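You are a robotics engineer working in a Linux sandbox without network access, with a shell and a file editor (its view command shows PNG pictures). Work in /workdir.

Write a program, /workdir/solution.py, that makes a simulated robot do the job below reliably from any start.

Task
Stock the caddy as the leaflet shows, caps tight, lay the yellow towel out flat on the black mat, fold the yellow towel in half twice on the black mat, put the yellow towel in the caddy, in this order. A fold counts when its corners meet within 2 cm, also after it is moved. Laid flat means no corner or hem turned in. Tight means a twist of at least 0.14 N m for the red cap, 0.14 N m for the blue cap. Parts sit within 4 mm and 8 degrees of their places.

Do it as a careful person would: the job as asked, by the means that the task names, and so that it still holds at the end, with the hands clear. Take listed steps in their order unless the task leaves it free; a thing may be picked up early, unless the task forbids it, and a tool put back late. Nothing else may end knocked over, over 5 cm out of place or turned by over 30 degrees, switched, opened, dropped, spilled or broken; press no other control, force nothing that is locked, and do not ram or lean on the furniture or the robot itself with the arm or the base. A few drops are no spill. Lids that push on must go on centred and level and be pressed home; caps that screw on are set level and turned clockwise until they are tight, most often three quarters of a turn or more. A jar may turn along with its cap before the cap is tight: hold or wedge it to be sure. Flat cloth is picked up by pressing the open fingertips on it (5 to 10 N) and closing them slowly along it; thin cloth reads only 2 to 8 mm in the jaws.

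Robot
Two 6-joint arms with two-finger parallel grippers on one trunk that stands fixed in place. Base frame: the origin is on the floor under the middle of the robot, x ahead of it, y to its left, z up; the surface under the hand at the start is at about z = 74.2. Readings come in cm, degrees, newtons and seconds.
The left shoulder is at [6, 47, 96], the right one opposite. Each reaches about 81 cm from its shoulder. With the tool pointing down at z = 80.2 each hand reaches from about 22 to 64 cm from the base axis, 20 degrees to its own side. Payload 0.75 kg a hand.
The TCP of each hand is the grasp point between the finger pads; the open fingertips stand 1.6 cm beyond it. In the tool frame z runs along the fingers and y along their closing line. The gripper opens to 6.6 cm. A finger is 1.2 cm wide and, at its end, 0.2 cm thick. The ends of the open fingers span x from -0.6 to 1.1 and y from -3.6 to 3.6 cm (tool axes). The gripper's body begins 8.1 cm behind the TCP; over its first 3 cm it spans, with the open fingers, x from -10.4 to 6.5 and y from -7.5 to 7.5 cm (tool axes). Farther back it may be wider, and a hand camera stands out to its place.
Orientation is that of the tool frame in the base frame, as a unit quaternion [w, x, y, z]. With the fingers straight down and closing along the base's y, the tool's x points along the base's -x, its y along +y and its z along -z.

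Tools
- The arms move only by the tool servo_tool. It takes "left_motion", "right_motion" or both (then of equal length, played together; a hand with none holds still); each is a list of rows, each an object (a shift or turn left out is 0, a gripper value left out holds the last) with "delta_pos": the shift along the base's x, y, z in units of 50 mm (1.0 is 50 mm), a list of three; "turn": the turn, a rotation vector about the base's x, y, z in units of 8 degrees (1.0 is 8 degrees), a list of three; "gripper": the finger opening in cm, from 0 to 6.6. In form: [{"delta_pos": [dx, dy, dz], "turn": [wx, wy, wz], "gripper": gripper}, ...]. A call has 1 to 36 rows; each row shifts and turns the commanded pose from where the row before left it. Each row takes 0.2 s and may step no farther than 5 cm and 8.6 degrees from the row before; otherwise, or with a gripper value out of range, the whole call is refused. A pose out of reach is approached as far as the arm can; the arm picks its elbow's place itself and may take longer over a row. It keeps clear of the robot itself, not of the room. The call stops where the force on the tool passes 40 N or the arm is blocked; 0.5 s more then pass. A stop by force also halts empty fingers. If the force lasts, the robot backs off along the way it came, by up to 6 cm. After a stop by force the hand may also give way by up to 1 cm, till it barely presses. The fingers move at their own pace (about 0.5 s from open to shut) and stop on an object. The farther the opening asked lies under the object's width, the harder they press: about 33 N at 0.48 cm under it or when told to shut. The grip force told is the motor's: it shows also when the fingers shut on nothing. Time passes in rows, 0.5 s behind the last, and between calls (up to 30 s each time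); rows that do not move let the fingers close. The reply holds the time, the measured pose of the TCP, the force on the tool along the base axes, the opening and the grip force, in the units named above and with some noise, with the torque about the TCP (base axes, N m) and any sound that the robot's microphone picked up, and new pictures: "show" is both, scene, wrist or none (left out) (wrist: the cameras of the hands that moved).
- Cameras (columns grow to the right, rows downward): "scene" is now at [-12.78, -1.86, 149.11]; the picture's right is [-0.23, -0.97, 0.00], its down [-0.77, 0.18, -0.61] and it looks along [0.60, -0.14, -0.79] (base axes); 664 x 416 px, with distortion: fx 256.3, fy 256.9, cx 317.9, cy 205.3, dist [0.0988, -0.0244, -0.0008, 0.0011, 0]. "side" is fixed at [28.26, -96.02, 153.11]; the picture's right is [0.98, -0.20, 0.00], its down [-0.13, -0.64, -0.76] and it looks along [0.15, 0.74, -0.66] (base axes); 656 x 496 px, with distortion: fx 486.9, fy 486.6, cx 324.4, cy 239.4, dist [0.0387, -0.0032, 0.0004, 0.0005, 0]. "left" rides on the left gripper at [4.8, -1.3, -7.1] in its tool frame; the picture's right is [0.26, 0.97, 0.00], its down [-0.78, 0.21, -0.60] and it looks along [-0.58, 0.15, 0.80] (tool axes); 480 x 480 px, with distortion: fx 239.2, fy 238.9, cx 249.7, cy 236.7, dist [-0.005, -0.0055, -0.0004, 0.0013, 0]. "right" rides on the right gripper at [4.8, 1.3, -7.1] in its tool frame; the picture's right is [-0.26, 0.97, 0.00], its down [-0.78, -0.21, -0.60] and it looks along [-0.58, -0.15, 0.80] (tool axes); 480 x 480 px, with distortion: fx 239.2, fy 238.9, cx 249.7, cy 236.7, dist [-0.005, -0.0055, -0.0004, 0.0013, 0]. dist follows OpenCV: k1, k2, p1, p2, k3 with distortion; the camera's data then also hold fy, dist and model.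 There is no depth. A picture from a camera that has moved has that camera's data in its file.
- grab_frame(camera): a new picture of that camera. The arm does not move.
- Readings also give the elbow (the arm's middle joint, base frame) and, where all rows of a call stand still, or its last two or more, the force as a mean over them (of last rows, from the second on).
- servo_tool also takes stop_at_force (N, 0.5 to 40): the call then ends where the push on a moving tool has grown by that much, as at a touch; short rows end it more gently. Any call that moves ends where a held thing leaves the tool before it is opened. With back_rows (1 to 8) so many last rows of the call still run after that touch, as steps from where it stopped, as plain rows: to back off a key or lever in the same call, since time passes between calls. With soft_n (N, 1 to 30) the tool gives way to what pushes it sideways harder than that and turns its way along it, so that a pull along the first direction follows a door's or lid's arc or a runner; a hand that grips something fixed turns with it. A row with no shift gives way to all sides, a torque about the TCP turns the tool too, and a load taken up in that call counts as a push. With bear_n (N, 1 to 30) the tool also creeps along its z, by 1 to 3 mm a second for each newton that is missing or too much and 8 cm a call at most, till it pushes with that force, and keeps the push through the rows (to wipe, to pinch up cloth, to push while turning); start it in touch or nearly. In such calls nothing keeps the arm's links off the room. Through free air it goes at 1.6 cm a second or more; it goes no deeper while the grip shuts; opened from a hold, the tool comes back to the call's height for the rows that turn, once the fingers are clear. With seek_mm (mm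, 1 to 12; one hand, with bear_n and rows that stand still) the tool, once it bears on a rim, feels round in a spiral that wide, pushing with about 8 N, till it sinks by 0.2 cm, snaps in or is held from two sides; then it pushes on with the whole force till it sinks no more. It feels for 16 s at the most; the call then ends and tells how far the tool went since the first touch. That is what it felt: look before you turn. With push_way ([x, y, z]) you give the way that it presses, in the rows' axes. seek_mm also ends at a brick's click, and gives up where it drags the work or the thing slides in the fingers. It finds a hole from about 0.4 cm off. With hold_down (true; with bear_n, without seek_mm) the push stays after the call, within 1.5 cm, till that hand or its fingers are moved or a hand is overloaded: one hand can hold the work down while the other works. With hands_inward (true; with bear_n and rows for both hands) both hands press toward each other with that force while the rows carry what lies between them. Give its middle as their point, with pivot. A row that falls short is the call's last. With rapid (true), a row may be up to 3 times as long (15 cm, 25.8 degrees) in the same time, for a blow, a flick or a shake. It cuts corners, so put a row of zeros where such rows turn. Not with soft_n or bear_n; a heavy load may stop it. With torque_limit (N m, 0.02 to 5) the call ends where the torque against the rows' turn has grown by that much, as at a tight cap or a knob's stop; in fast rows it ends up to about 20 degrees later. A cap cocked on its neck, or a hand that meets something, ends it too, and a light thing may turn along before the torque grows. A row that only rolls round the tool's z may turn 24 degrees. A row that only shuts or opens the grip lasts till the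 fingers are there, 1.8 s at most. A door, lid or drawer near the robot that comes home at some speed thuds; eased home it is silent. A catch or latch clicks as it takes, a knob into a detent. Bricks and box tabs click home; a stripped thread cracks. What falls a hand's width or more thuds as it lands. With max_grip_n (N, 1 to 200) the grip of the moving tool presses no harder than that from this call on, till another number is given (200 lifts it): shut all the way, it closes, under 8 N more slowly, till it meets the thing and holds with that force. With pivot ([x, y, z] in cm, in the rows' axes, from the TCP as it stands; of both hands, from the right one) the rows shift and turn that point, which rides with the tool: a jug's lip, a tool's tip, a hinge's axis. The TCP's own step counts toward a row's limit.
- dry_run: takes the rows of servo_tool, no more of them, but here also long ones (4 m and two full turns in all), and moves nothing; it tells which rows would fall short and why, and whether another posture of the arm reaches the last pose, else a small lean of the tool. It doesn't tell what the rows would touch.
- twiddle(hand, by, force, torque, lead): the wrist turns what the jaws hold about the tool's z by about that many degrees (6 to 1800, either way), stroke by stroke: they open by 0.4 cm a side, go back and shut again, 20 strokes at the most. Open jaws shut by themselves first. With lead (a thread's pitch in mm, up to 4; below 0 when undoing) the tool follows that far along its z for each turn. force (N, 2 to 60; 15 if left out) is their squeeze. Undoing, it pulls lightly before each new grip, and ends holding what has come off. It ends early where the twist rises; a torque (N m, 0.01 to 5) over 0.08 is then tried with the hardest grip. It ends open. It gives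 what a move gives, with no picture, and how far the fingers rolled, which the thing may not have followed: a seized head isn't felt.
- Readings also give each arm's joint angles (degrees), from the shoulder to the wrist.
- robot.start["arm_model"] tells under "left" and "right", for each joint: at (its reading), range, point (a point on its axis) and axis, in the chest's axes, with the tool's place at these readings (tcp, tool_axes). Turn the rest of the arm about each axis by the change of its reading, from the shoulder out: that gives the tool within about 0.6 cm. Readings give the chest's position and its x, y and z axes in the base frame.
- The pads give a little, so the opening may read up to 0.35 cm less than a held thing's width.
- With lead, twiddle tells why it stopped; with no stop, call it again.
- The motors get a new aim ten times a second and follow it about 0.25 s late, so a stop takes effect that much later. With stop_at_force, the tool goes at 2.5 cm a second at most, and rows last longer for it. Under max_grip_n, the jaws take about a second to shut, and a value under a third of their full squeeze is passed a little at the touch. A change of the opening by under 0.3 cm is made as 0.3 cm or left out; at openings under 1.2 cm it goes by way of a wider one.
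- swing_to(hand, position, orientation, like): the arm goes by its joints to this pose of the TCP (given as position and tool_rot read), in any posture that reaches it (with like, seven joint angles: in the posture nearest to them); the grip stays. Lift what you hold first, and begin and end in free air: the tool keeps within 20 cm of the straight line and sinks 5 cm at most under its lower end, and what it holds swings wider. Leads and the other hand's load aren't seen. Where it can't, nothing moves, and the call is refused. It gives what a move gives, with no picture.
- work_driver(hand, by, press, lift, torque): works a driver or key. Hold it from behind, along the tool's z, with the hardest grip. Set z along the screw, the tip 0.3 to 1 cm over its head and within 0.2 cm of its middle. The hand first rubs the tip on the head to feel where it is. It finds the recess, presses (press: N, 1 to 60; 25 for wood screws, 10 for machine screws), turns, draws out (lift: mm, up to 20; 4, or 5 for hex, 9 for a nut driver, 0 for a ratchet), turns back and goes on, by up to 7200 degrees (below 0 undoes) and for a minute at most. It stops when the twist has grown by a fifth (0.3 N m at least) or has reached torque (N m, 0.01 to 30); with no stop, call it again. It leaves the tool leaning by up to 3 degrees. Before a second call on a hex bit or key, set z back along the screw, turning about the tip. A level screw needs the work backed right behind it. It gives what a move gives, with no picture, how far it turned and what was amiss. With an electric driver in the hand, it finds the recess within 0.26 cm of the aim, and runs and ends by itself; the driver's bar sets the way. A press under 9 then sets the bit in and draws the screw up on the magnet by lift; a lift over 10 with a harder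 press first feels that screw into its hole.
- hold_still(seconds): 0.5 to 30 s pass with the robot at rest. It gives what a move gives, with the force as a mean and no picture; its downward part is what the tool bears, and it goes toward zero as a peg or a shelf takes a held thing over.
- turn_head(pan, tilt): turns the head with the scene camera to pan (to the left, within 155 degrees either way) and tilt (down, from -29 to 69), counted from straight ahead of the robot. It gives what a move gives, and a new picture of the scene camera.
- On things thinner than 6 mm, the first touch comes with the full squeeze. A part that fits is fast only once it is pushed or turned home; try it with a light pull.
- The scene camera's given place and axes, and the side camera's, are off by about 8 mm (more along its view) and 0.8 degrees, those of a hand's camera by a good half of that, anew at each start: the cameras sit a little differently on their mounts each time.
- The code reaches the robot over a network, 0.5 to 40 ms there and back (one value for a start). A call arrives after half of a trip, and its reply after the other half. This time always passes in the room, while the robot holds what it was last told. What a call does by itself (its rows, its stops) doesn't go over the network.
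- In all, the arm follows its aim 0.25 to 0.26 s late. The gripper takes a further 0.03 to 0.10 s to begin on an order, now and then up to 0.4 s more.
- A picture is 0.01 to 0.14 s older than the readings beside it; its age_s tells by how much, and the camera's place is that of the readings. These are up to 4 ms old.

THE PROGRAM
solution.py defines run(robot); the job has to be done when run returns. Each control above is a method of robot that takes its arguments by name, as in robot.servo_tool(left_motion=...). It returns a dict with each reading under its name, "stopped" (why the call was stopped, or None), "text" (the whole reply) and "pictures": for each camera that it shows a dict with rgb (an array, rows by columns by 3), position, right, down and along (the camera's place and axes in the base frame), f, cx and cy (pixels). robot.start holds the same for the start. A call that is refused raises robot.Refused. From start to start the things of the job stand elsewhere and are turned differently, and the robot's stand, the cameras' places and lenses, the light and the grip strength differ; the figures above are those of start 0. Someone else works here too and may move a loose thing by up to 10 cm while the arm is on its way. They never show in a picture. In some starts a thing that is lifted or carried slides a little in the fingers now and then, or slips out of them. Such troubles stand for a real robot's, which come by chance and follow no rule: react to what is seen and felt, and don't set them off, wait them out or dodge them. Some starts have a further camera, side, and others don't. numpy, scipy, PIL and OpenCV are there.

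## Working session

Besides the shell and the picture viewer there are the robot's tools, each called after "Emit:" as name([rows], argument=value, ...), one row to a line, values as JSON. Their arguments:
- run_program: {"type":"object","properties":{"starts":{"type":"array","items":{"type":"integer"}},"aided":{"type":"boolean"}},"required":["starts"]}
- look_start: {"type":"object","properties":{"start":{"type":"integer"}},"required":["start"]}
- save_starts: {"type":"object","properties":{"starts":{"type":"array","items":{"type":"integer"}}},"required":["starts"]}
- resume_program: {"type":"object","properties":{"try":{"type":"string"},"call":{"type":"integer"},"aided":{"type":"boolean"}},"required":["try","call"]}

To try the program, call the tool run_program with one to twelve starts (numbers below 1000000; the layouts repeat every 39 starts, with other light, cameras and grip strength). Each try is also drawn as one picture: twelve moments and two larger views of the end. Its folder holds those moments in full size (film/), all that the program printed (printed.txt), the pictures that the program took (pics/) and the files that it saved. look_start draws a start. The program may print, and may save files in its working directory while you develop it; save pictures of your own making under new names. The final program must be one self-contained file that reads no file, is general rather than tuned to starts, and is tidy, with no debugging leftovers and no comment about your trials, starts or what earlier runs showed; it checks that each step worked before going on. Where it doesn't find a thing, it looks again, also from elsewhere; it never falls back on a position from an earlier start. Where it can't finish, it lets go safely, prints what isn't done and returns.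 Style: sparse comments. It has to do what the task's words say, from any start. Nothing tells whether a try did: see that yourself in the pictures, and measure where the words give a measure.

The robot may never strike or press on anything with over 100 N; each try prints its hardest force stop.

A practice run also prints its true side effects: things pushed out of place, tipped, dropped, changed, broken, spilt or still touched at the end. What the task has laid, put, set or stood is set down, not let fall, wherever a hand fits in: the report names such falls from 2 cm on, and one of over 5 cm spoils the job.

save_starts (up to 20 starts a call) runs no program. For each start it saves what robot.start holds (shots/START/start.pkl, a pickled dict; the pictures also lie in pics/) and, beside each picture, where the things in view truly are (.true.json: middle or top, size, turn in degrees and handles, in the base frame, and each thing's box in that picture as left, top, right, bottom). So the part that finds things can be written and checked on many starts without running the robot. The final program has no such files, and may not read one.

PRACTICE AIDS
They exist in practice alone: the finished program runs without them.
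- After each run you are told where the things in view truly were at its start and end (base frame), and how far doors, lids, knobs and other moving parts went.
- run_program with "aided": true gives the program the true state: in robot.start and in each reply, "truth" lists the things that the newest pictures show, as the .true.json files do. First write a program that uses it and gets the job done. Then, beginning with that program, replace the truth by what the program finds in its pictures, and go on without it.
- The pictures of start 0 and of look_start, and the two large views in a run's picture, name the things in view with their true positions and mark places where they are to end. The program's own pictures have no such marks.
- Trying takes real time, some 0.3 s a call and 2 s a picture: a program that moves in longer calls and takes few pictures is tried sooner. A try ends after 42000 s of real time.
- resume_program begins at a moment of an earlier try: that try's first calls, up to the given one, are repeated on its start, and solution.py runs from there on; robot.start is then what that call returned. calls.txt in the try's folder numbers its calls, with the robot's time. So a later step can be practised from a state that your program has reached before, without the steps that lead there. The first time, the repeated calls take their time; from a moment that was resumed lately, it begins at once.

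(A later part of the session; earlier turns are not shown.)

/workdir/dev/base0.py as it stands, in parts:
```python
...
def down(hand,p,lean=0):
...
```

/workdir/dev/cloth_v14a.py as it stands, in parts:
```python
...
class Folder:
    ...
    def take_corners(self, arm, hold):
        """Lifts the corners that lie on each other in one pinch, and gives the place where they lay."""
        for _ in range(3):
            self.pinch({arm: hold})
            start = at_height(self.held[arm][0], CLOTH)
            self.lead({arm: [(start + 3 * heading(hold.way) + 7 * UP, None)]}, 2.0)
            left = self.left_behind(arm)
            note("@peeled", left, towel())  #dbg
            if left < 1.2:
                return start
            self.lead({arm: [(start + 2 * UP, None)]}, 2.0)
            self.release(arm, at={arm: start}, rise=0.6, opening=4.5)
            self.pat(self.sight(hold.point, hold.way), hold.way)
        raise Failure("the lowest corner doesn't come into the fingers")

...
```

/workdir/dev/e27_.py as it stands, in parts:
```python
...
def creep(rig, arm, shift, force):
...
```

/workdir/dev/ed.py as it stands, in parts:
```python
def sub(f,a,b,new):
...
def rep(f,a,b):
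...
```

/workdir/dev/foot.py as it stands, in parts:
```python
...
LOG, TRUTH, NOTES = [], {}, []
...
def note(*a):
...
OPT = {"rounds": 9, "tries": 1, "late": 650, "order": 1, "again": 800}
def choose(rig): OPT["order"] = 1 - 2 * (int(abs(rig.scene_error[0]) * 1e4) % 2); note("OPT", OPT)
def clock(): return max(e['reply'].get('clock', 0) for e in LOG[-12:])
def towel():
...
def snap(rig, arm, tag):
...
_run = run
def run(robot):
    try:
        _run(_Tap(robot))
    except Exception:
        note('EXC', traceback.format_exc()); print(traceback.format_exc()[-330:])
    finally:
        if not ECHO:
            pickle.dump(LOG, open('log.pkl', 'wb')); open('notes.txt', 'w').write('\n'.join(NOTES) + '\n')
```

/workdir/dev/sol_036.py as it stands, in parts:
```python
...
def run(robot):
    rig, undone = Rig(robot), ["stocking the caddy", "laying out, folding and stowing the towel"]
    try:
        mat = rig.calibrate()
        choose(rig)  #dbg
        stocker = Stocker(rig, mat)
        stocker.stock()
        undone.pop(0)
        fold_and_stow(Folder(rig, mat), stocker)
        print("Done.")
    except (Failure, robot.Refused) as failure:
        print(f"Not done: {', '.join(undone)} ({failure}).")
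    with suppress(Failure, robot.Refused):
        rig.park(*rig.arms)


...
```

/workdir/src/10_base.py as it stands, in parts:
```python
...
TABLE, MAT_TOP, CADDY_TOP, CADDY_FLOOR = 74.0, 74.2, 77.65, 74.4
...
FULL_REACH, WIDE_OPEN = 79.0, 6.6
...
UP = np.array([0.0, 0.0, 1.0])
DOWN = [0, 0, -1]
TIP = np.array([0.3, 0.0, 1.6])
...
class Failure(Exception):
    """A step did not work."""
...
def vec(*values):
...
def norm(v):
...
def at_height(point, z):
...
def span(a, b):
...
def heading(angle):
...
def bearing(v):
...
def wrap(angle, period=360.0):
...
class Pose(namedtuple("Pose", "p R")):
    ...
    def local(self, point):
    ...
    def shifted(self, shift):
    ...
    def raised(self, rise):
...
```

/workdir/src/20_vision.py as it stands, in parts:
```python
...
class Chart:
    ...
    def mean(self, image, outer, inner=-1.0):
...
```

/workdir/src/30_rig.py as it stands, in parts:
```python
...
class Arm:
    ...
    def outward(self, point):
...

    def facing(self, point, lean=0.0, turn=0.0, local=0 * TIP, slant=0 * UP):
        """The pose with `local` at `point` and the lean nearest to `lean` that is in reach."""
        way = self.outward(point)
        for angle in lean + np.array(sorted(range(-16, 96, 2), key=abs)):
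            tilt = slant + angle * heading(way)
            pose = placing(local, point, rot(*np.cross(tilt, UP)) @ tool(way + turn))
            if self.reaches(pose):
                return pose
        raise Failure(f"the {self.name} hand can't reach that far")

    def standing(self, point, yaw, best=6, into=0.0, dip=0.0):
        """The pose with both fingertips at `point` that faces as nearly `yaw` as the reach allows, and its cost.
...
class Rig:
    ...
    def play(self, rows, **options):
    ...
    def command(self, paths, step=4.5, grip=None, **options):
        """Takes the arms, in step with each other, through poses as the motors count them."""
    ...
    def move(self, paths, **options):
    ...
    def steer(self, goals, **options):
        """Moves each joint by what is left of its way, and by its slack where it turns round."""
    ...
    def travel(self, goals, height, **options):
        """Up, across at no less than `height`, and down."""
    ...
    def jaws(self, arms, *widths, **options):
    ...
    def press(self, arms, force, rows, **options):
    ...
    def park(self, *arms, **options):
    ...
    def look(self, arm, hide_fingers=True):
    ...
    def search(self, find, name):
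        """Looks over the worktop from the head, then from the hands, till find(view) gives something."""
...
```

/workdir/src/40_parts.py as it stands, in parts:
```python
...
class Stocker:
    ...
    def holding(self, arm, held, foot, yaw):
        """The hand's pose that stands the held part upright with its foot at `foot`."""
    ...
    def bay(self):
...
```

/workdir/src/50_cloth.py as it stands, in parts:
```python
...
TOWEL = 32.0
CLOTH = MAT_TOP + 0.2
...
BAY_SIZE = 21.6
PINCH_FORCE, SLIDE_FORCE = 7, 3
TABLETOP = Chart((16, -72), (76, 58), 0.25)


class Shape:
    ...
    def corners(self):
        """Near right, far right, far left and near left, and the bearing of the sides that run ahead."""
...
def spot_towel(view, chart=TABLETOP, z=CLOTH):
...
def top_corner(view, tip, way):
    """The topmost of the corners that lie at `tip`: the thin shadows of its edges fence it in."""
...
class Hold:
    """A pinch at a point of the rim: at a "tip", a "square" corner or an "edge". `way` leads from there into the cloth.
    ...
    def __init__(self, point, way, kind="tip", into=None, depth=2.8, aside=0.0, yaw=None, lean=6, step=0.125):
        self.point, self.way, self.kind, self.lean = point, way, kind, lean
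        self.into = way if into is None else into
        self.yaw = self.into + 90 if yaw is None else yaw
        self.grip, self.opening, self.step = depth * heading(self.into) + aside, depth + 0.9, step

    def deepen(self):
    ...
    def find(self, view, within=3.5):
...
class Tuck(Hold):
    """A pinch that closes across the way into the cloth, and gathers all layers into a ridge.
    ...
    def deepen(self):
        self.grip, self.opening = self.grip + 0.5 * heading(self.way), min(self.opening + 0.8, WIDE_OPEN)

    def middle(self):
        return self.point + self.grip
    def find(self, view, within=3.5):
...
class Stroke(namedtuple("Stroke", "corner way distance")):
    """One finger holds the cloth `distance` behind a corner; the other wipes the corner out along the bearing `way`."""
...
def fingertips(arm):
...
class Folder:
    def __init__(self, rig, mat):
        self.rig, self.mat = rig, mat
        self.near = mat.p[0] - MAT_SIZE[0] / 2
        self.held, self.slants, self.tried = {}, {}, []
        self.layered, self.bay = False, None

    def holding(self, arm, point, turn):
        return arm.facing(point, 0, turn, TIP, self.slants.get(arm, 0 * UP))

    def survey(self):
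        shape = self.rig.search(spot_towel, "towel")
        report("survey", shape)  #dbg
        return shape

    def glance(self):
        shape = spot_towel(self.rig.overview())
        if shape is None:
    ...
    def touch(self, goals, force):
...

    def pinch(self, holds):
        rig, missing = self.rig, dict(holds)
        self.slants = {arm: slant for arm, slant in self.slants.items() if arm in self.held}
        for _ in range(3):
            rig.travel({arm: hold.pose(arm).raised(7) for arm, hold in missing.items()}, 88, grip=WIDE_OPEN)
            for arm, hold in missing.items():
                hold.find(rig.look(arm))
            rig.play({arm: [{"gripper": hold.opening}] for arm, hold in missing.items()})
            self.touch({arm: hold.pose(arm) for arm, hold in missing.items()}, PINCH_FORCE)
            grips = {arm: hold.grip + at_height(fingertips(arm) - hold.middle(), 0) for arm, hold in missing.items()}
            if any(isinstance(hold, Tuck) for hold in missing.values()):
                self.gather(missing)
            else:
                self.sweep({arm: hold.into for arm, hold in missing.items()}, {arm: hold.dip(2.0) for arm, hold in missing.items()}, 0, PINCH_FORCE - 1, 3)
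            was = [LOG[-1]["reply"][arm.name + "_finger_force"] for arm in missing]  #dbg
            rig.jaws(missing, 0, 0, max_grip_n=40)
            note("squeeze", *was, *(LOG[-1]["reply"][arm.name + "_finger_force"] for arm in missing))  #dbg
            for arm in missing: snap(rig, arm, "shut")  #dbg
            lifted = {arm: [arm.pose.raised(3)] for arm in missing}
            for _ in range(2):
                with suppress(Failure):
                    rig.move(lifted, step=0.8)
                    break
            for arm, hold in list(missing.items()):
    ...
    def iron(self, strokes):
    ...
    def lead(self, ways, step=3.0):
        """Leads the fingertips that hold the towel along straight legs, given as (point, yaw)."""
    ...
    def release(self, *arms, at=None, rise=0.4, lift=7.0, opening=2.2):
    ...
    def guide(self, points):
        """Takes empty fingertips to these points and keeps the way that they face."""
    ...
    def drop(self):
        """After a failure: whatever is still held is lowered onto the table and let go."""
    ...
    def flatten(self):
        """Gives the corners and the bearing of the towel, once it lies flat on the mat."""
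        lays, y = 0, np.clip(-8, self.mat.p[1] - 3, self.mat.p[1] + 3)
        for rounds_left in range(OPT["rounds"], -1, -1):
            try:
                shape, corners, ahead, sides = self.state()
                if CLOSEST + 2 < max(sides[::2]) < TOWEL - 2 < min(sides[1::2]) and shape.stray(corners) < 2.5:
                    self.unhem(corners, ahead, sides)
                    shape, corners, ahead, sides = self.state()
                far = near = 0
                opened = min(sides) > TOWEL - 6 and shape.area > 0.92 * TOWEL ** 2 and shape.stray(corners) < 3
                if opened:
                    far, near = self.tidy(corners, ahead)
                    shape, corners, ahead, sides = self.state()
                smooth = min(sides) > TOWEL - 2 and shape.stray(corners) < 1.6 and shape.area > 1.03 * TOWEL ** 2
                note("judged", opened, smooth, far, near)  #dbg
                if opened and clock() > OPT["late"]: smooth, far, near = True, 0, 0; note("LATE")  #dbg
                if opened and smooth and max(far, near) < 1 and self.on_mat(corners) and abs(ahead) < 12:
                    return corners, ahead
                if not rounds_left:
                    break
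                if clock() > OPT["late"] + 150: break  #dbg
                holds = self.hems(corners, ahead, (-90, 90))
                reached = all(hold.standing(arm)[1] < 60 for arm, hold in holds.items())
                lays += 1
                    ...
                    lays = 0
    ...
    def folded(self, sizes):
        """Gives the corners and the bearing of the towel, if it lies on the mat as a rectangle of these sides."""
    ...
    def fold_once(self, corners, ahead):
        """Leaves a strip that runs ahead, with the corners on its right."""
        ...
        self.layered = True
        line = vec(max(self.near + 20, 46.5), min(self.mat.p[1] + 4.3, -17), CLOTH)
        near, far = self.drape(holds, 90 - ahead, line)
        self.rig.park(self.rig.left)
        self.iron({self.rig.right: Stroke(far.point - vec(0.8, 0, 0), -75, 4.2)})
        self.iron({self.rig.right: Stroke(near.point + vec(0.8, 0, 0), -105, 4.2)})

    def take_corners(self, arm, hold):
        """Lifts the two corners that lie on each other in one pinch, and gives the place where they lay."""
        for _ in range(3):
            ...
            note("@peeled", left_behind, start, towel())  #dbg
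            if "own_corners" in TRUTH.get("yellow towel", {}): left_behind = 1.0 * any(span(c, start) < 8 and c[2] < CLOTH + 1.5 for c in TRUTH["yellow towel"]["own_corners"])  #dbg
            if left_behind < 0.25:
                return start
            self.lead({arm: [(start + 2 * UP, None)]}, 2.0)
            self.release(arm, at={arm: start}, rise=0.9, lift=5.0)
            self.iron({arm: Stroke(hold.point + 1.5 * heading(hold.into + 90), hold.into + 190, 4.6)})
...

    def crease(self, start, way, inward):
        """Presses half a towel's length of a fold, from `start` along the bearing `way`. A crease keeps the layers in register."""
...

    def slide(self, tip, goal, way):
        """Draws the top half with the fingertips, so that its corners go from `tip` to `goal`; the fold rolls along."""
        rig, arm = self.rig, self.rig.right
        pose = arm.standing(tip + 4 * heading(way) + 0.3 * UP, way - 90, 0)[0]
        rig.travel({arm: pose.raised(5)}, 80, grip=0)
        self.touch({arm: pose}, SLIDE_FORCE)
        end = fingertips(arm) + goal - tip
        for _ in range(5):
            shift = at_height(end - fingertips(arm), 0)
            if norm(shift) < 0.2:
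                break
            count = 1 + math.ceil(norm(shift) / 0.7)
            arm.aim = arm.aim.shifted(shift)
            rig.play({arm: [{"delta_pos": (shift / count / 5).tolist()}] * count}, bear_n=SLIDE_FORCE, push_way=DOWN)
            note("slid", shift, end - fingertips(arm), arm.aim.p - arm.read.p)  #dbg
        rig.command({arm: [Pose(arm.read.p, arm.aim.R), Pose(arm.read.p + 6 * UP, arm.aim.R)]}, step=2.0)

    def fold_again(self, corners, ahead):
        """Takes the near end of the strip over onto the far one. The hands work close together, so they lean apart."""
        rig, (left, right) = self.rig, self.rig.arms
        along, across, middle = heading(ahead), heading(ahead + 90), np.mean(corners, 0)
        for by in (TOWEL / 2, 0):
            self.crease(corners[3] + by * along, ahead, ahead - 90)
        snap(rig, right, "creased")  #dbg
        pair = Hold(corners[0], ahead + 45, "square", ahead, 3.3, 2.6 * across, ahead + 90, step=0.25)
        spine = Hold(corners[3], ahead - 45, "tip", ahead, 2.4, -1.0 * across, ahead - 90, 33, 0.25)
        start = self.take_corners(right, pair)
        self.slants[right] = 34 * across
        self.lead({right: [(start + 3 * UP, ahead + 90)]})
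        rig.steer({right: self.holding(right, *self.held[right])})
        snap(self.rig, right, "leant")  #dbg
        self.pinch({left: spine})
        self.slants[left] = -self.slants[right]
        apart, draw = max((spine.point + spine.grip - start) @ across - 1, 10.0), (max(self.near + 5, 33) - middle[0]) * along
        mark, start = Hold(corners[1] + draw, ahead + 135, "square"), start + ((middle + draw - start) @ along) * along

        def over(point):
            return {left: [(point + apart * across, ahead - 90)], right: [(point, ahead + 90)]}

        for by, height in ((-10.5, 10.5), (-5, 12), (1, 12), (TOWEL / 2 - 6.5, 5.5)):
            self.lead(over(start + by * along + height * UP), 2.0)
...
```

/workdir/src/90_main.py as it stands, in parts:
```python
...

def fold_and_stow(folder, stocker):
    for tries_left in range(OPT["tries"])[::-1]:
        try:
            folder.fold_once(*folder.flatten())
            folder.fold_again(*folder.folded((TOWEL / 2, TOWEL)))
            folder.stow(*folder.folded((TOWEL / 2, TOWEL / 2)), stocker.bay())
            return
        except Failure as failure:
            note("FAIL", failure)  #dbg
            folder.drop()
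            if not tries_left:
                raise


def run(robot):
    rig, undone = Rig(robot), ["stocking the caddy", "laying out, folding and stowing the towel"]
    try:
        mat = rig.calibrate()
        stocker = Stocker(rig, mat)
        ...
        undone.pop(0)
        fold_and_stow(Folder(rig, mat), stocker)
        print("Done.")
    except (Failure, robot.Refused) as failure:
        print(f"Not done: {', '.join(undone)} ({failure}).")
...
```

View /workdir/v/a.png

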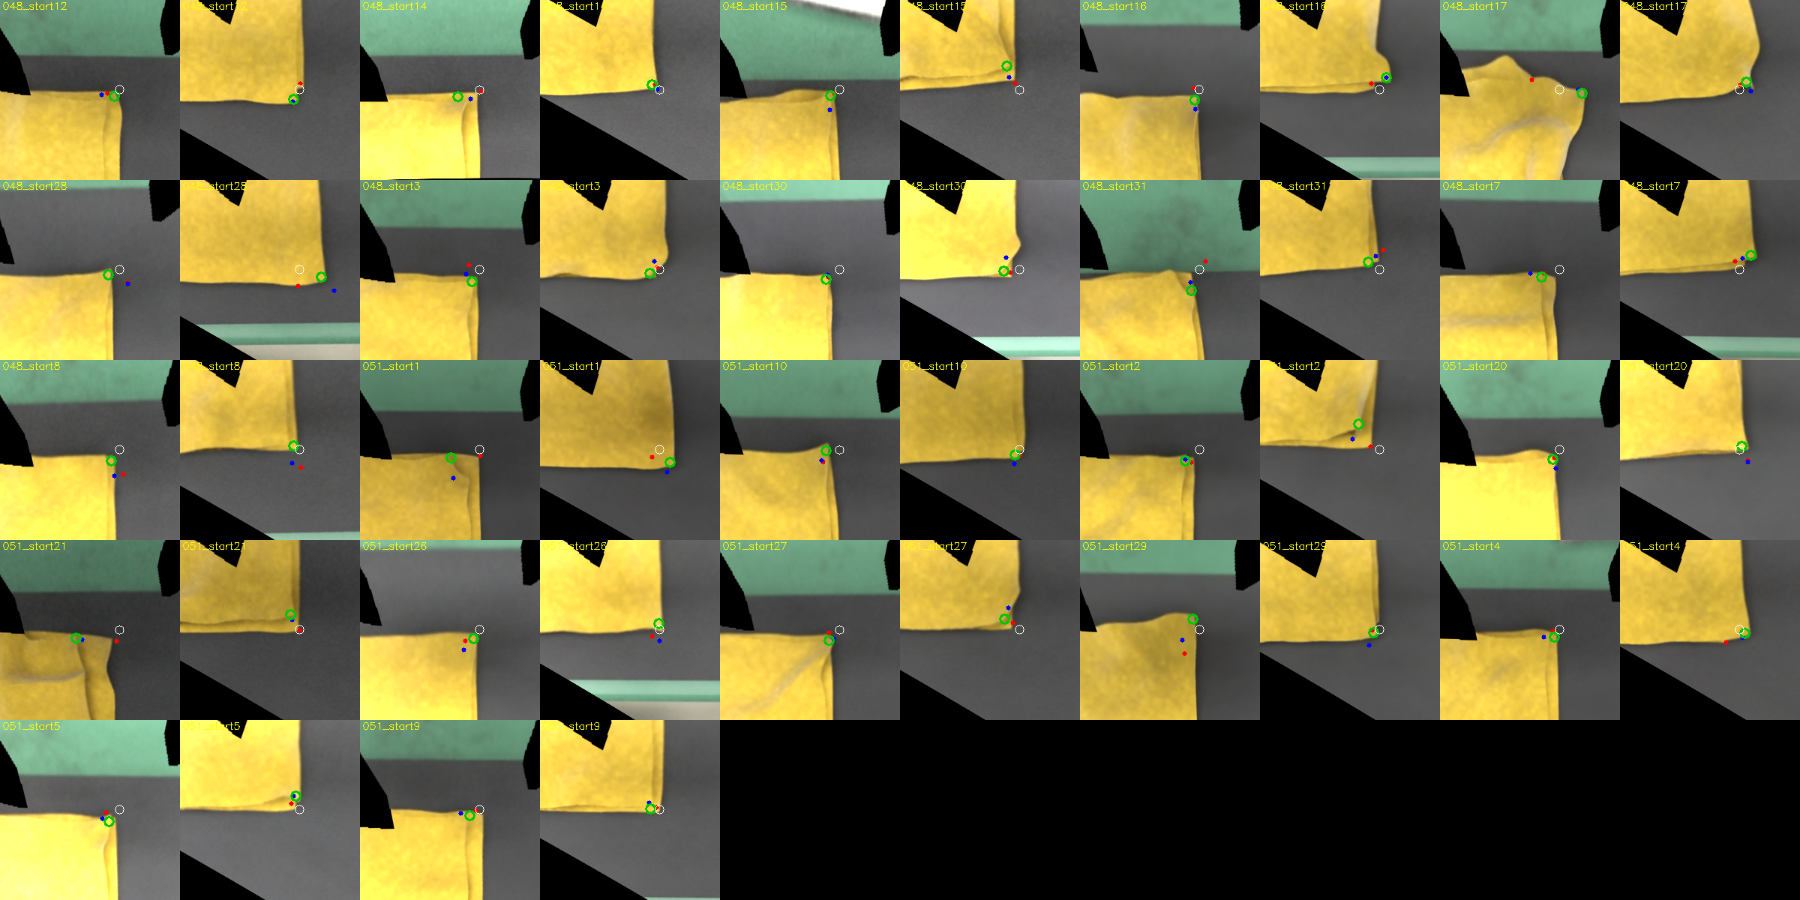

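```bash
cd /workdir; cat dev/ed.py; cat > /tmp/ed1.py <<'E'
exec(open('/workdir/dev/ed.py').read())
rep(G,'''        way = self.outward(point)
        for angle in lean + np.array(sorted(range(-16, 96, 2), key=abs)):
            tilt = slant + angle * heading(way)
''','''        way = self.outward(point)
        for share, angle in product((1, 0.6, 0), lean + np.array(sorted(range(-16, 96, 2), key=abs))):
            tilt = share * slant + angle * heading(way)
''') if 'def facing' in open(G).read() else None
s=open(C).read()
def R(a,b):
    global s
    assert s.count(a)==1,(s.count(a),a); s=s.replace(a,b)
def S(a,b,new):
    global s
    i=s.index(a); j=s.index(b,i) if b else len(s); s=s[:i]+new+s[j:]
R("rig.jaws(missing, 0, 0, max_grip_n=40)","rig.jaws(missing, 0, 0, max_grip_n=22)")
R('''        self.grip, self.opening, self.step = depth * heading(self.into) + aside, depth + 0.9, step
''','''        self.grip, self.opening, self.step, self.push = depth * heading(self.into) + aside, depth + 0.9, step, 0.0
''')
R('''        self.grip, self.opening = self.grip + 0.5 * heading(self.way), min(self.opening + 0.8, WIDE_OPEN)
''','''        self.grip, self.opening = self.grip + 0.5 * heading(self.way), min(self.opening + 0.8, WIDE_OPEN)
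        self.push += 1.2 * (self.kind == "stack")
''')
R('''            grips = {arm: hold.grip''','''            for arm, hold in missing.items():
                self.creep(arm, hold.push * heading(hold.way))
            grips = {arm: hold.grip''')
R('''    def pinch(self, holds):
''','''    def creep(self, arm, shift):
        """Moves the fingertips by `shift` while they bear down."""
        end = fingertips(arm) + shift
        for _ in range(5):
            shift = at_height(end - fingertips(arm), 0)
            if norm(shift) < 0.2:
                break
            count = 1 + math.ceil(norm(shift) / 0.7)
            arm.aim = arm.aim.shifted(shift)
            self.rig.play({arm: [{"delta_pos": (shift / count / 5).tolist()}] * count}, bear_n=SLIDE_FORCE, push_way=DOWN)
            note("crept", shift, end - fingertips(arm), arm.aim.p - arm.read.p)  #dbg

    def pinch(self, holds):
''')
R('''        self.layered, self.bay = False, None

''','''        self.layered, self.bay = False, None
        self.rounds_left, self.doubts = OPT["rounds"], []

    def verify(self, good, fault):
        """A fault calls for a new start, as long as there are rounds left for one."""
        note("verify", good, fault, self.rounds_left, clock())  #dbg
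        if not good and clock() > OPT["again"]: return self.doubts.append(fault)  #dbg
        if not good and self.rounds_left >= ROUNDS_TO_START:
            raise Failure(fault)
        self.doubts += [fault] * (not good)

''')
R('''PINCH_FORCE, SLIDE_FORCE = 7, 3
''','''PINCH_FORCE, SLIDE_FORCE = 7, 3
ROUNDS_TO_START = 5
''')
R('''        for rounds_left in range(OPT["rounds"], -1, -1):
            try:
''','''        late = clock() + OPT["late"]  #dbg
        while self.rounds_left >= 0:
            self.rounds_left -= 1
            try:
''')
R('if opened and clock() > OPT["late"]:','if opened and clock() > late:')
R('''                if not rounds_left:
                    break
                if clock() > OPT["late"] + 150: break  #dbg
''','''                if self.rounds_left < 0:
                    break
                if clock() > late + 100: self.rounds_left = -1; break  #dbg
''')
R("min(self.mat.p[1] + 4.3, -17)","min(self.mat.p[1] + 5.5, -17)")
S("        self.iron({self.rig.right: Stroke(far.point","    def take_corners",'''        for mark, inset, way in ((far, -0.8, -75), (near, 0.8, -105)):
            self.iron({self.rig.right: Stroke(mark.point + vec(inset, 0, 0), way, 4.2)})
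            goal, top = mark.point + vec(0, 0.5, 0), top_corner(self.rig.look(self.rig.right), mark.point, mark.way)
            note("@first", top - goal, top, towel())  #dbg
            if abs(top[1] - goal[1]) > 1.0:
                self.slide(top, vec(top[0], goal[1], CLOTH), mark.way)
                top = self.sight(mark.point, mark.way)[0]
                note("@first", top - goal, top, towel())  #dbg
            self.verify(span(top, goal) < 2.0, "the corners of the first fold don't meet")

''')
R('"""Lifts the two corners that lie on each other in one pinch','"""Lifts the corners that lie on each other in one pinch')
S('            if "own_corners" in TRUTH','            if left_behind < 0.25','')
S("            self.release(arm, at={arm: start}, rise=0.9, lift=5.0)","    def crease(",'''            self.release(arm, at={arm: start}, rise=0.6, opening=5.0)
            self.pat(start, hold.way)
            hold.deepen()
        raise Failure("the lowest corner doesn't come into the fingers")

    def sight(self, corner, way):
        """Of the corners that lie on each other near `corner`: the topmost, the outermost, and where their outer edges cross."""
        arm = self.rig.right
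        pose = arm.facing(corner + heading(way) + 7 * UP, 0, np.clip(wrap(way - arm.outward(corner)), -140, 140), TIP)
        self.rig.travel({arm: pose}, 82, grip=WIDE_OPEN)
        view, outermost, outline = self.rig.look(arm), Hold(corner, way), Hold(corner, way, "square")
        outermost.find(view)
        outline.find(view)
        top = top_corner(view, outermost.point, way)
        note("@sight", "right", top, outline.point, outermost.point, towel())  #dbg
        return top, outermost.point, outline.point

    def pat(self, point, yaw):
        """Presses the ridge that a tuck has left flat."""
        arm = self.rig.right
        goal = arm.standing(point + 0.4 * UP, yaw, 0)[0]
        self.rig.travel({arm: goal.raised(5)}, 82, grip=0)
        self.touch({arm: goal}, 8)
        self.rig.press([arm], 8, 6)
        self.rig.move({arm: [arm.pose.raised(6)]}, step=2.0)
        snap(self.rig, arm, "patted")  #dbg

''')
S("    def slide(self",None,'''    def slide(self, tip, goal, way):
        """Draws the top half with the fingertips, so that its corner goes from `tip` to `goal`; the fold rolls along."""
        rig, arm = self.rig, self.rig.right
        pose = arm.standing(tip + 3.5 * heading(way) + 0.3 * UP, arm.outward(tip), 0)[0]
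        if pose is None:
            raise Failure("the right hand can't reach the towel")
        rig.travel({arm: pose.raised(5)}, 80, grip=0)
        self.touch({arm: pose}, SLIDE_FORCE)
        self.creep(arm, goal - tip)
        rig.command({arm: [Pose(arm.read.p, arm.aim.R), Pose(arm.read.p + 6 * UP, arm.aim.R)]}, step=2.0)

    def turn_over(self, corners, ahead):
        """Takes the near end of the strip over and lands it a little short of the far one. Gives the far corner.

        The hands work close together, so they lean apart."""
        rig, (left, right) = self.rig, self.rig.arms
        along, across, middle = heading(ahead), heading(ahead + 90), np.mean(corners, 0)
        lean, slant, inset = 28, 42, 0.0
        if OPT["order"] < 0: lean, slant, inset = 6, 34, 0.75  #dbg
        pair = Tuck(corners[0], ahead + 45, "stack", 2.4, WIDE_OPEN, lean)
        spine = Hold(corners[3], ahead - 45, "tip", ahead, 2.4, -1.0 * across, ahead - 90, 33, 0.25)
        start = self.take_corners(right, pair)
        self.slants[right] = 34 * across
        self.lead({right: [(start + 3 * UP, ahead + 45)]})
        rig.steer({right: self.holding(right, *self.held[right])})
        snap(self.rig, right, "leant")  #dbg
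        self.pinch({left: spine})
        self.slants[left] = -self.slants[right]
        apart, draw = max((spine.point + spine.grip - start) @ across - 1, 10.0), (max(self.near + 5, 33) - middle[0]) * along
        mark, start = Hold(corners[1] + draw, ahead + 135, "square"), start + ((middle + draw - start) @ along) * along

        def over(by, height, yaw):
            point = start + by * along + height * UP
            self.lead({left: [(point + apart * across, ahead - 90)], right: [(point, ahead + yaw)]}, 2.0)

        for leg in ((-10.5, 10.5, 45), (-5, 11.5, 45), (1, 11.5, 55), (5.5, 8.8, 55)):
            over(*leg)
        mark.find(rig.look(right))
        end = mark.point - 5.6 * along + 2.1 * across + (pair.grip @ heading(pair.way)) * heading(mark.way)
        end = end + inset * (across - along)  #dbg
        note("@end", mark.point, pair.grip, end, apart, towel())  #dbg
        over(7, 7.3, -45)
        self.lead({left: [(mark.point - 6.8 * along + 15.3 * across + 3.5 * UP, ahead - 90)], right: [(end + 3.5 * UP, ahead - 45)]}, 1.5)
        self.release(left, rise=1.6, lift=5.0)
        self.guide({left: fingertips(left) + vec(-4, 8, 5)})
        rig.park(left)
        self.slants = {right: slant * heading(mark.way)}
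        self.lead({right: [(end + 3.3 * UP, ahead - 45)]}, 1.5)
        self.release(right, at={right: end}, rise=2.2, opening=5.0)
        self.slants = {}
        return mark.point - 0.8 * along

    def fold_again(self, corners, ahead):
        """With the top half landed short, both halves' corners are in sight; then the top ones are drawn onto the others."""
        along, across, way = heading(ahead), heading(ahead + 90), ahead + 135
        for by in (TOWEL / 2, 0):
            self.crease(corners[3] + by * along, ahead, ahead - 90)
        snap(self.rig, self.rig.right, "creased")  #dbg
        top, lower, outline = self.sight(self.turn_over(corners, ahead), way)
        landing = lower - 2.6 * along + 0.5 * across
        for _ in range(2):
            turned_in = max((top - landing) @ heading(way) - 1.5, 0)
            self.iron({self.rig.right: Stroke(landing, ahead - 40, min(5.2 + 1.5 * turned_in, 10))})
            top, _, outline = self.sight(lower, way)
            if (top - landing) @ heading(way) < 2:
                break
        goal = lower - 0.5 * along + 0.3 * across
        for _ in range(3):
            if 0.6 < span(top, goal) < 6:
                self.slide(top, goal, way)
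                top, _, outline = self.sight(lower, way)
        note("errors", span(top, goal), span(top, outline))  #dbg
        self.verify(span(top, goal) < 1.2 and span(top, outline) < 1.9, "the corners of the second fold don't meet")

    def stow(self, corners, ahead, bay):
        """Carries the towel by all four corners at once, and lays it down along a diagonal of the bay."""
        arm, way, slope = self.rig.right, ahead + 135, bay.R @ heading(-135)
        start, self.bay = self.take_corners(arm, Tuck(corners[1], way, "stack", 2.4, WIDE_OPEN, 0)), bay
        yaw = arm.outward(start) + self.held[arm][1] + wrap(bearing(-slope) - way)
        self.lead({arm: [(start + 9 * heading(way) + 27 * UP, None)]}, 2.0)
        self.lead({arm: [(bay.p - 9 * slope + height * UP, yaw) for height in (27, 22, 22)]}, 2.0)
        snap(self.rig, None, "hang")  #dbg
        self.lead({arm: [(bay.p + by * slope + height * UP, yaw) for by, height in ((-8, 20), (-2, 17), (3.5, 12), (7.5, 6), (9, 2.2))]}, 1.5)
        self.release(arm, rise=0.9, opening=5.0)
        self.pat(bay.p + 9 * slope, yaw)
        top, _, outline = self.sight(bay.p + 11.5 * slope, bearing(-slope))
        self.rig.travel({arm: arm.facing(bay.p + 3 * slope, 0, 30 * arm.side, vec(2, 0, 20))}, 88, grip=WIDE_OPEN); snap(self.rig, arm, "bay")  #dbg
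        shape = self.rig.search(lambda view: spot_towel(view, z=CADDY_TOP), "towel")
        reach = abs(bay.local(shape.rim)[:, :2]).max()
        note("@stowed", shape.area, bay.local(shape.middle), reach, span(top, outline), towel())  #dbg
        self.verify(reach < BAY_SIZE / 2 + 1.5 and 0.12 < shape.area / TOWEL ** 2 < 0.31 and span(top, outline) < 2.6,
                    "the towel doesn't lie evenly folded in the caddy")
''')
open(C,'w').write(s)
sub(M,"def fold_and_stow","def run(",'''def fold_and_stow(folder, stocker):
    """Gives what is left in doubt."""
    while True:
        try:
            folder.doubts.clear()
            folder.fold_once(*folder.flatten())
            folder.fold_again(*folder.folded((TOWEL / 2, TOWEL)))
            folder.stow(*folder.folded((TOWEL / 2, TOWEL / 2)), stocker.bay())
            return folder.doubts
        except Failure as failure:
            note("FAIL", failure)  #dbg
            folder.drop()
            if clock() > OPT["again"]: raise  #dbg
            if folder.rounds_left < 0:
                raise


''')
rep(M,'''        fold_and_stow(Folder(rig, mat), stocker)
        print("Done.")
''','''        choose(rig)  #dbg
        doubts = fold_and_stow(Folder(rig, mat), stocker)
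        print(f"Not done: {'; '.join(doubts)}." if doubts else "Done.")
''')
E
python3 /tmp/ed1.py; grep -n "def facing" -A10 src/30_rig.py; sed -i 's/^OPT = .*/OPT = {"rounds": 20, "late": 330, "order": 1, "again": 800}/' dev/foot.py; cat dev/mock.py | head -70; grep -n "def bay" -A14 src/40_parts.py
```

```text
def sub(f,a,b,new):
    s=open(f).read(); i=s.index(a); j=s.index(b,i) if b else len(s); open(f,'w').write(s[:i]+new+s[j:])
def rep(f,a,b):
    s=open(f).read(); assert a in s,a; open(f,'w').write(s.replace(a,b))
B,V,G,P,C,M=['/workdir/src/'+n+'.py' for n in('10_base','20_vision','30_rig','40_parts','50_cloth','90_main')]
46:    def facing(self, point, lean=0.0, turn=0.0, local=0 * TIP, slant=0 * UP):
47-        """The pose with `local` at `point` and the lean nearest to `lean` that is in reach."""
48-        way = self.outward(point)
49-        for share, angle in product((1, 0.6, 0), lean + np.array(sorted(range(-16, 96, 2), key=abs))):
50-            tilt = share * slant + angle * heading(way)
51-            pose = placing(local, point, rot(*np.cross(tilt, UP)) @ tool(way + turn))
52-            if self.reaches(pose):
53-                return pose
54-        raise Failure(f"the {self.name} hand can't reach that far")
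55-
56-    def standing(self, point, yaw, best=6, into=0.0, dip=0.0):
import sys
exec(open('/workdir/dev/lib.py').read())
from scipy.spatial.transform import Rotation as Ro
S0=shot(0)
def _hand():
    P=[[x,y,z] for x in np.linspace(-10.4,7,18) for y in np.linspace(-7.5,7.5,16) for z in(-8.1,-9.5,-11.1,-13) if x in(-10.4,7) or abs(y)==7.5 or z==-8.1]
    P+=[[5*np.cos(a),5*np.sin(a),z] for a in np.linspace(0,6.2,20) for z in np.arange(-24,-12,2.)]
    P+=[[x,y,z] for z in np.arange(-8,1.7,1.) for x in(-1,1) for y in(-3.5,0,3.5)]
    return np.array(P)
HANDP=_hand()
from scipy.spatial import cKDTree
def gap(a,b):
    return 99 if norm(a.p-b.p)>35 else cKDTree(a.at(HANDP)).query(b.at(HANDP))[0].min()
class Mock:
    Refused=RuntimeError
    def __init__(self,mat,seed,S=32.,N=15):
        self.rng=rng=np.random.default_rng(seed); self.mat=mat; self.N=N; self.clock=0.; self.film=[]; self.gap=(99,)
        g=np.mgrid[0:N,0:N].reshape(2,-1).T*S/(N-1); self.uv=g; idx=np.arange(N*N).reshape(N,N)
        E=[(idx[:-1],idx[1:],1),(idx[:,:-1],idx[:,1:],1),(idx[:-1,:-1],idx[1:,1:],.7),(idx[1:,:-1],idx[:-1,1:],.7),(idx[:-2],idx[2:],.08),(idx[:,:-2],idx[:,2:],.08)]
        self.a=np.concatenate([e[0].ravel() for e in E]); self.b=np.concatenate([e[1].ravel() for e in E]); self.k=np.concatenate([np.full(e[0].size,e[2]) for e in E])
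        self.l=np.linalg.norm(g[self.a]-g[self.b],axis=1)
        self.quads=np.stack([idx[:-1,:-1],idx[1:,:-1],idx[1:,1:],idx[:-1,1:]],-1).reshape(-1,4); self.cs=[idx[0,0],idx[-1,0],idx[-1,-1],idx[0,-1]]
        u,v=(g[:,0]+g[:,1]-S)/2**.5,(g[:,0]-g[:,1])/2**.5
        self.x=np.column_stack([56+v*.3+np.sin(u/3+rng.random()*6),25+u*.6,77+2*np.sin(v*.9)+rng.random(N*N)*.3]); self.v=0*self.x
        self.arms={'left':Arm('left',1),'right':Arm('right',-1)}; self.pose={n:a.parked for n,a in self.arms.items()}; self.w={n:6.6 for n in self.arms}; self.att={n:None for n in self.arms}
        self.mount={n:rawpose_rel(n) for n in self.arms}
        for _ in range(40): self.step()
        self.start=self.reply()
    def step(self,dt=.025):
        x0=self.x.copy(); self.v[:,2]-=981*dt*.6; self.v*=.9; x=self.x+self.v*dt; n=len(x); push=np.zeros(n)
        for it in range(14):
            d=x[self.b]-x[self.a]; L=np.linalg.norm(d,axis=1)+1e-9; c=d*((L-self.l)/L*self.k*.27)[:,None]
            for j in range(3): x[:,j]+=np.bincount(self.a,c[:,j],n)-np.bincount(self.b,c[:,j],n)
            for nme,at in self.att.items():
                if at is not None:
                    tip=self.pose[nme].at(TIP); r=x-tip; L=np.linalg.norm(r,axis=1)+1e-9; x=tip+r*np.minimum(1,at[1]/L)[:,None]
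            pen=np.maximum(74.35-x[:,2],0); x[:,2]+=pen; t=x[:,:2]-x0[:,:2]; L=np.linalg.norm(t,axis=1)+1e-9; push+=pen*.8; use=np.minimum(L,push); push-=use; x[:,:2]-=t*(use/L)[:,None]
        self.v=(x-x0)/dt; self.x=x; self.clock+=dt
    def reply(self,pics={}):
        r={'stopped':None,'text':'','clock':self.clock,'pictures':pics,'truth':[{'name':'yellow towel','own_corners':self.x[self.cs].round(1).tolist(),'top_z':round(self.x[:,2].max(),1)}]}
        for n,p in self.pose.items():
            q=Ro.from_matrix(p.R).as_quat(); r[n+'_position']=p.p.tolist(); r[n+'_tool_rot']=[q[3],*q[:3]]; r[n+'_grip_width']=self.w[n] if self.att[n] is None else .25; r[n+'_finger_force']=0; r[n+'_ft_force']=r[n+'_torque']=[0,0,0]
        if all(a is not None for a in self.att.values()) and self.pose['left'].p[2]>100:
            D=np.linalg.norm(self.uv[self.att['left'][0]].mean(0)-self.uv[self.att['right'][0]].mean(0)); d=self.pose['left'].at(TIP)-self.pose['right'].at(TIP); e=max(norm(d)-D,0)*.35*unit(d)
            r['left_position']=(self.pose['left'].p-e).tolist(); r['right_position']=(self.pose['right'].p+e).tolist()
        return r
    def servo_tool(self,left_motion=None,right_motion=None,**o):
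        M={n:m for n,m in(('left',left_motion),('right',right_motion)) if m}
        assert len({len(m) for m in M.values()})==1 and len(next(iter(M.values())))<=36
        for k in range(len(next(iter(M.values())))):
            for s in range(8):
                for n,m in M.items():
                    d,t=np.array(m[k].get('delta_pos',[0,0,0]))*5,np.array(m[k].get('turn',[0,0,0]))*8; assert norm(d)<=5*(3 if o.get('rapid') else 1) and norm(t)<=8.6*(3 if o.get('rapid') else 1)
                    self.pose[n]=self.pose[n].nudged(np.r_[d,t]/8)
                if any(a is not None for a in self.att.values()) or abs(self.v).max()>3: self.step()
                else: self.clock+=.025
            for n,m in M.items():
                q=self.arms[n].joints(self.pose[n])
                if not(-97<q[1]<72 and 20<q[2]<170 and abs(q[4])<124 and abs(q[5])<172) or norm(self.arms[n].forward(q).p-self.pose[n].p)>.1: print('!! limit',n,q,self.pose[n].p)
                w=m[k].get('gripper')
                if w is not None:
                    if w==0 and self.w[n]>0:
                        d=np.linalg.norm((self.x-self.pose[n].at(TIP))[:,:2],axis=1); near=np.where(d<max(1.6,d.min()+.01))[0]
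                        if d.min()<2.2 and self.pose[n].at(TIP)[2]<76.5: self.att[n]=(near,np.maximum((np.linalg.norm(self.uv[:,None]-self.uv[near],axis=2)+d[near]*.5).min(1),.01))
                    if w>0: self.att[n]=None
                    self.w[n]=w
            g=gap(self.pose['left'],self.pose['right'])
            if g<self.gap[0]: self.gap=(g,self.pose['left'].p,self.pose['right'].p)
        for _ in range(20): self.step()
        return self.reply()
297:    def bay(self):
298-        self.follow(spot_caps(self.rig.overview()))
299-        red, blue = (self.wells[colour] for colour in COLOURS)
300-        return upright(at_height((red + blue) / 2, CADDY_FLOOR), bearing(red - blue) - 90).carry(upright(vec(-RINGS_TO_BAY, 0, 0)))
301-
302-    def stock(self):
303-        self.survey()
304-        for part in self.parts:
305-            for tries_left in (3, 2, 1, 0):
306-                try:
307-                    (self.screw_cap if part.kind == "cap" else self.seat_bottle)(part, self.fetch(part))
308-                    break
309-                except Failure as failure:
310-                    note("FAIL", failure)  #dbg
311-                    self.recover()
```

```bash
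cd /workdir; cat dev/build.sh; cat dev/foot.py; wc -l src/*.py; cat src/90_main.py
```

```text
#!/bin/bash
# dev/build.sh [main file] -> dev build;  dev/build.sh final -> clean build
cd /workdir
if [ "$1" = final ]; then cat src/[1-9]*.py | grep -v '#dbg' > solution.py
else cat src/[1-8]*.py ${1:-src/90_main.py} dev/foot.py > solution.py; fi
python3 -c "import ast;ast.parse(open('solution.py').read())" && wc -l solution.py


# ---- development harness
import pickle, traceback, time as _time
LOG, TRUTH, NOTES = [], {}, []
np.set_printoptions(suppress=True, precision=2, linewidth=200)
def _fmt(a):
    if isinstance(a, (float, np.floating)): return '%.2f' % a
    if isinstance(a, np.ndarray) and a.ndim == 1: return '[' + ' '.join('%.2f' % x for x in a) + ']'
    return str(a).replace('\n', ' ')
def note(*a):
    NOTES.append('%d %s' % (len(LOG) - 1, ' '.join(map(_fmt, a))))
    if ECHO: print(NOTES[-1])
ECHO = False
def truth(name, key):
    return np.array(TRUTH[name][key], float) if name in TRUTH and key in TRUTH[name] else np.full(3, np.nan)
def _tn(part): return part.colour + (' cap' if part.kind == 'cap' else ' sample bottle')
def foot_of(part): return truth(_tn(part), 'centre') - part.height / 2 * UP
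def well_of(part): return at_height(truth('black mat', 'top') + vec(7.97, -36.5 + (5.79 if part.colour == 'red' else -5.79), 0), CADDY_TOP)
def yaws(part): return 'yaw cap %s bottle %s tilt %s' % (truth(part.colour + ' cap', 'yaw'), truth(part.colour + ' sample bottle', 'yaw'), truth(part.colour + ' cap', 'tilt'))
OPT = {"rounds": 20, "late": 330, "order": 1, "again": 800}
def choose(rig): OPT["order"] = 1 - 2 * (int(abs(rig.scene_error[0]) * 1e4) % 2); note("OPT", OPT)
def clock(): return max(e['reply'].get('clock', 0) for e in LOG[-12:])
def towel():
    t = TRUTH.get('yellow towel', {})
    return 'open %s top %s own %s' % (t.get('lies_open'), t.get('top_z'), str(t.get('own_corners')).replace(' ', ''))
def report(tag, shape): note('@' + tag, shape.area, towel())
def snap(rig, arm, tag):
    rig.picture(arm.name if arm else 'scene')
    if not arm:
        try: rig.picture('side')
        except Exception: pass
    note('@' + tag, arm.name if arm else '', towel())
class _Tap:
    def __init__(self, robot):
        self._r, self.Refused, self.start = robot, robot.Refused, robot.start
        self._keep('start', {}, robot.start)
    def _keep(self, name, args, reply):
        r = dict(reply); r['pictures'] = {c: {k: v for k, v in p.items() if k != 'rgb'} for c, p in reply.get('pictures', {}).items()}
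        LOG.append({'call': name, 'args': args, 'reply': r, 'real': _time.time()})
        for t in reply.get('truth') or []: TRUTH[t['name']] = t
    def __getattr__(self, name):
        def call(**args):
            reply = getattr(self._r, name)(**args); self._keep(name, args, reply); return reply
        return call
_run = run
def run(robot):
    try:
        _run(_Tap(robot))
    except Exception:
        note('EXC', traceback.format_exc()); print(traceback.format_exc()[-330:])
    finally:
        if not ECHO:
            pickle.dump(LOG, open('log.pkl', 'wb')); open('notes.txt', 'w').write('\n'.join(NOTES) + '\n')
  132 src/10_base.py
  308 src/20_vision.py
  241 src/30_rig.py
  317 src/40_parts.py
  788 src/50_cloth.py
   33 src/90_main.py
 1819 total
# ---------------------------------------------------------------- the job

def fold_and_stow(folder, stocker):
    """Gives what is left in doubt."""
    while True:
        try:
            folder.doubts.clear()
            folder.fold_once(*folder.flatten())
            folder.fold_again(*folder.folded((TOWEL / 2, TOWEL)))
            folder.stow(*folder.folded((TOWEL / 2, TOWEL / 2)), stocker.bay())
            return folder.doubts
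        except Failure as failure:
            note("FAIL", failure)  #dbg
            folder.drop()
            if clock() > OPT["again"]: raise  #dbg
            if folder.rounds_left < 0:
                raise


def run(robot):
    rig, undone = Rig(robot), ["stocking the caddy", "laying out, folding and stowing the towel"]
    try:
        mat = rig.calibrate()
        stocker = Stocker(rig, mat)
        stocker.stock()
        undone.pop(0)
        choose(rig)  #dbg
        doubts = fold_and_stow(Folder(rig, mat), stocker)
        print(f"Not done: {'; '.join(doubts)}." if doubts else "Done.")
    except (Failure, robot.Refused) as failure:
        print(f"Not done: {', '.join(undone)} ({failure}).")
    with suppress(Failure, robot.Refused):
        rig.park(*rig.arms)
```

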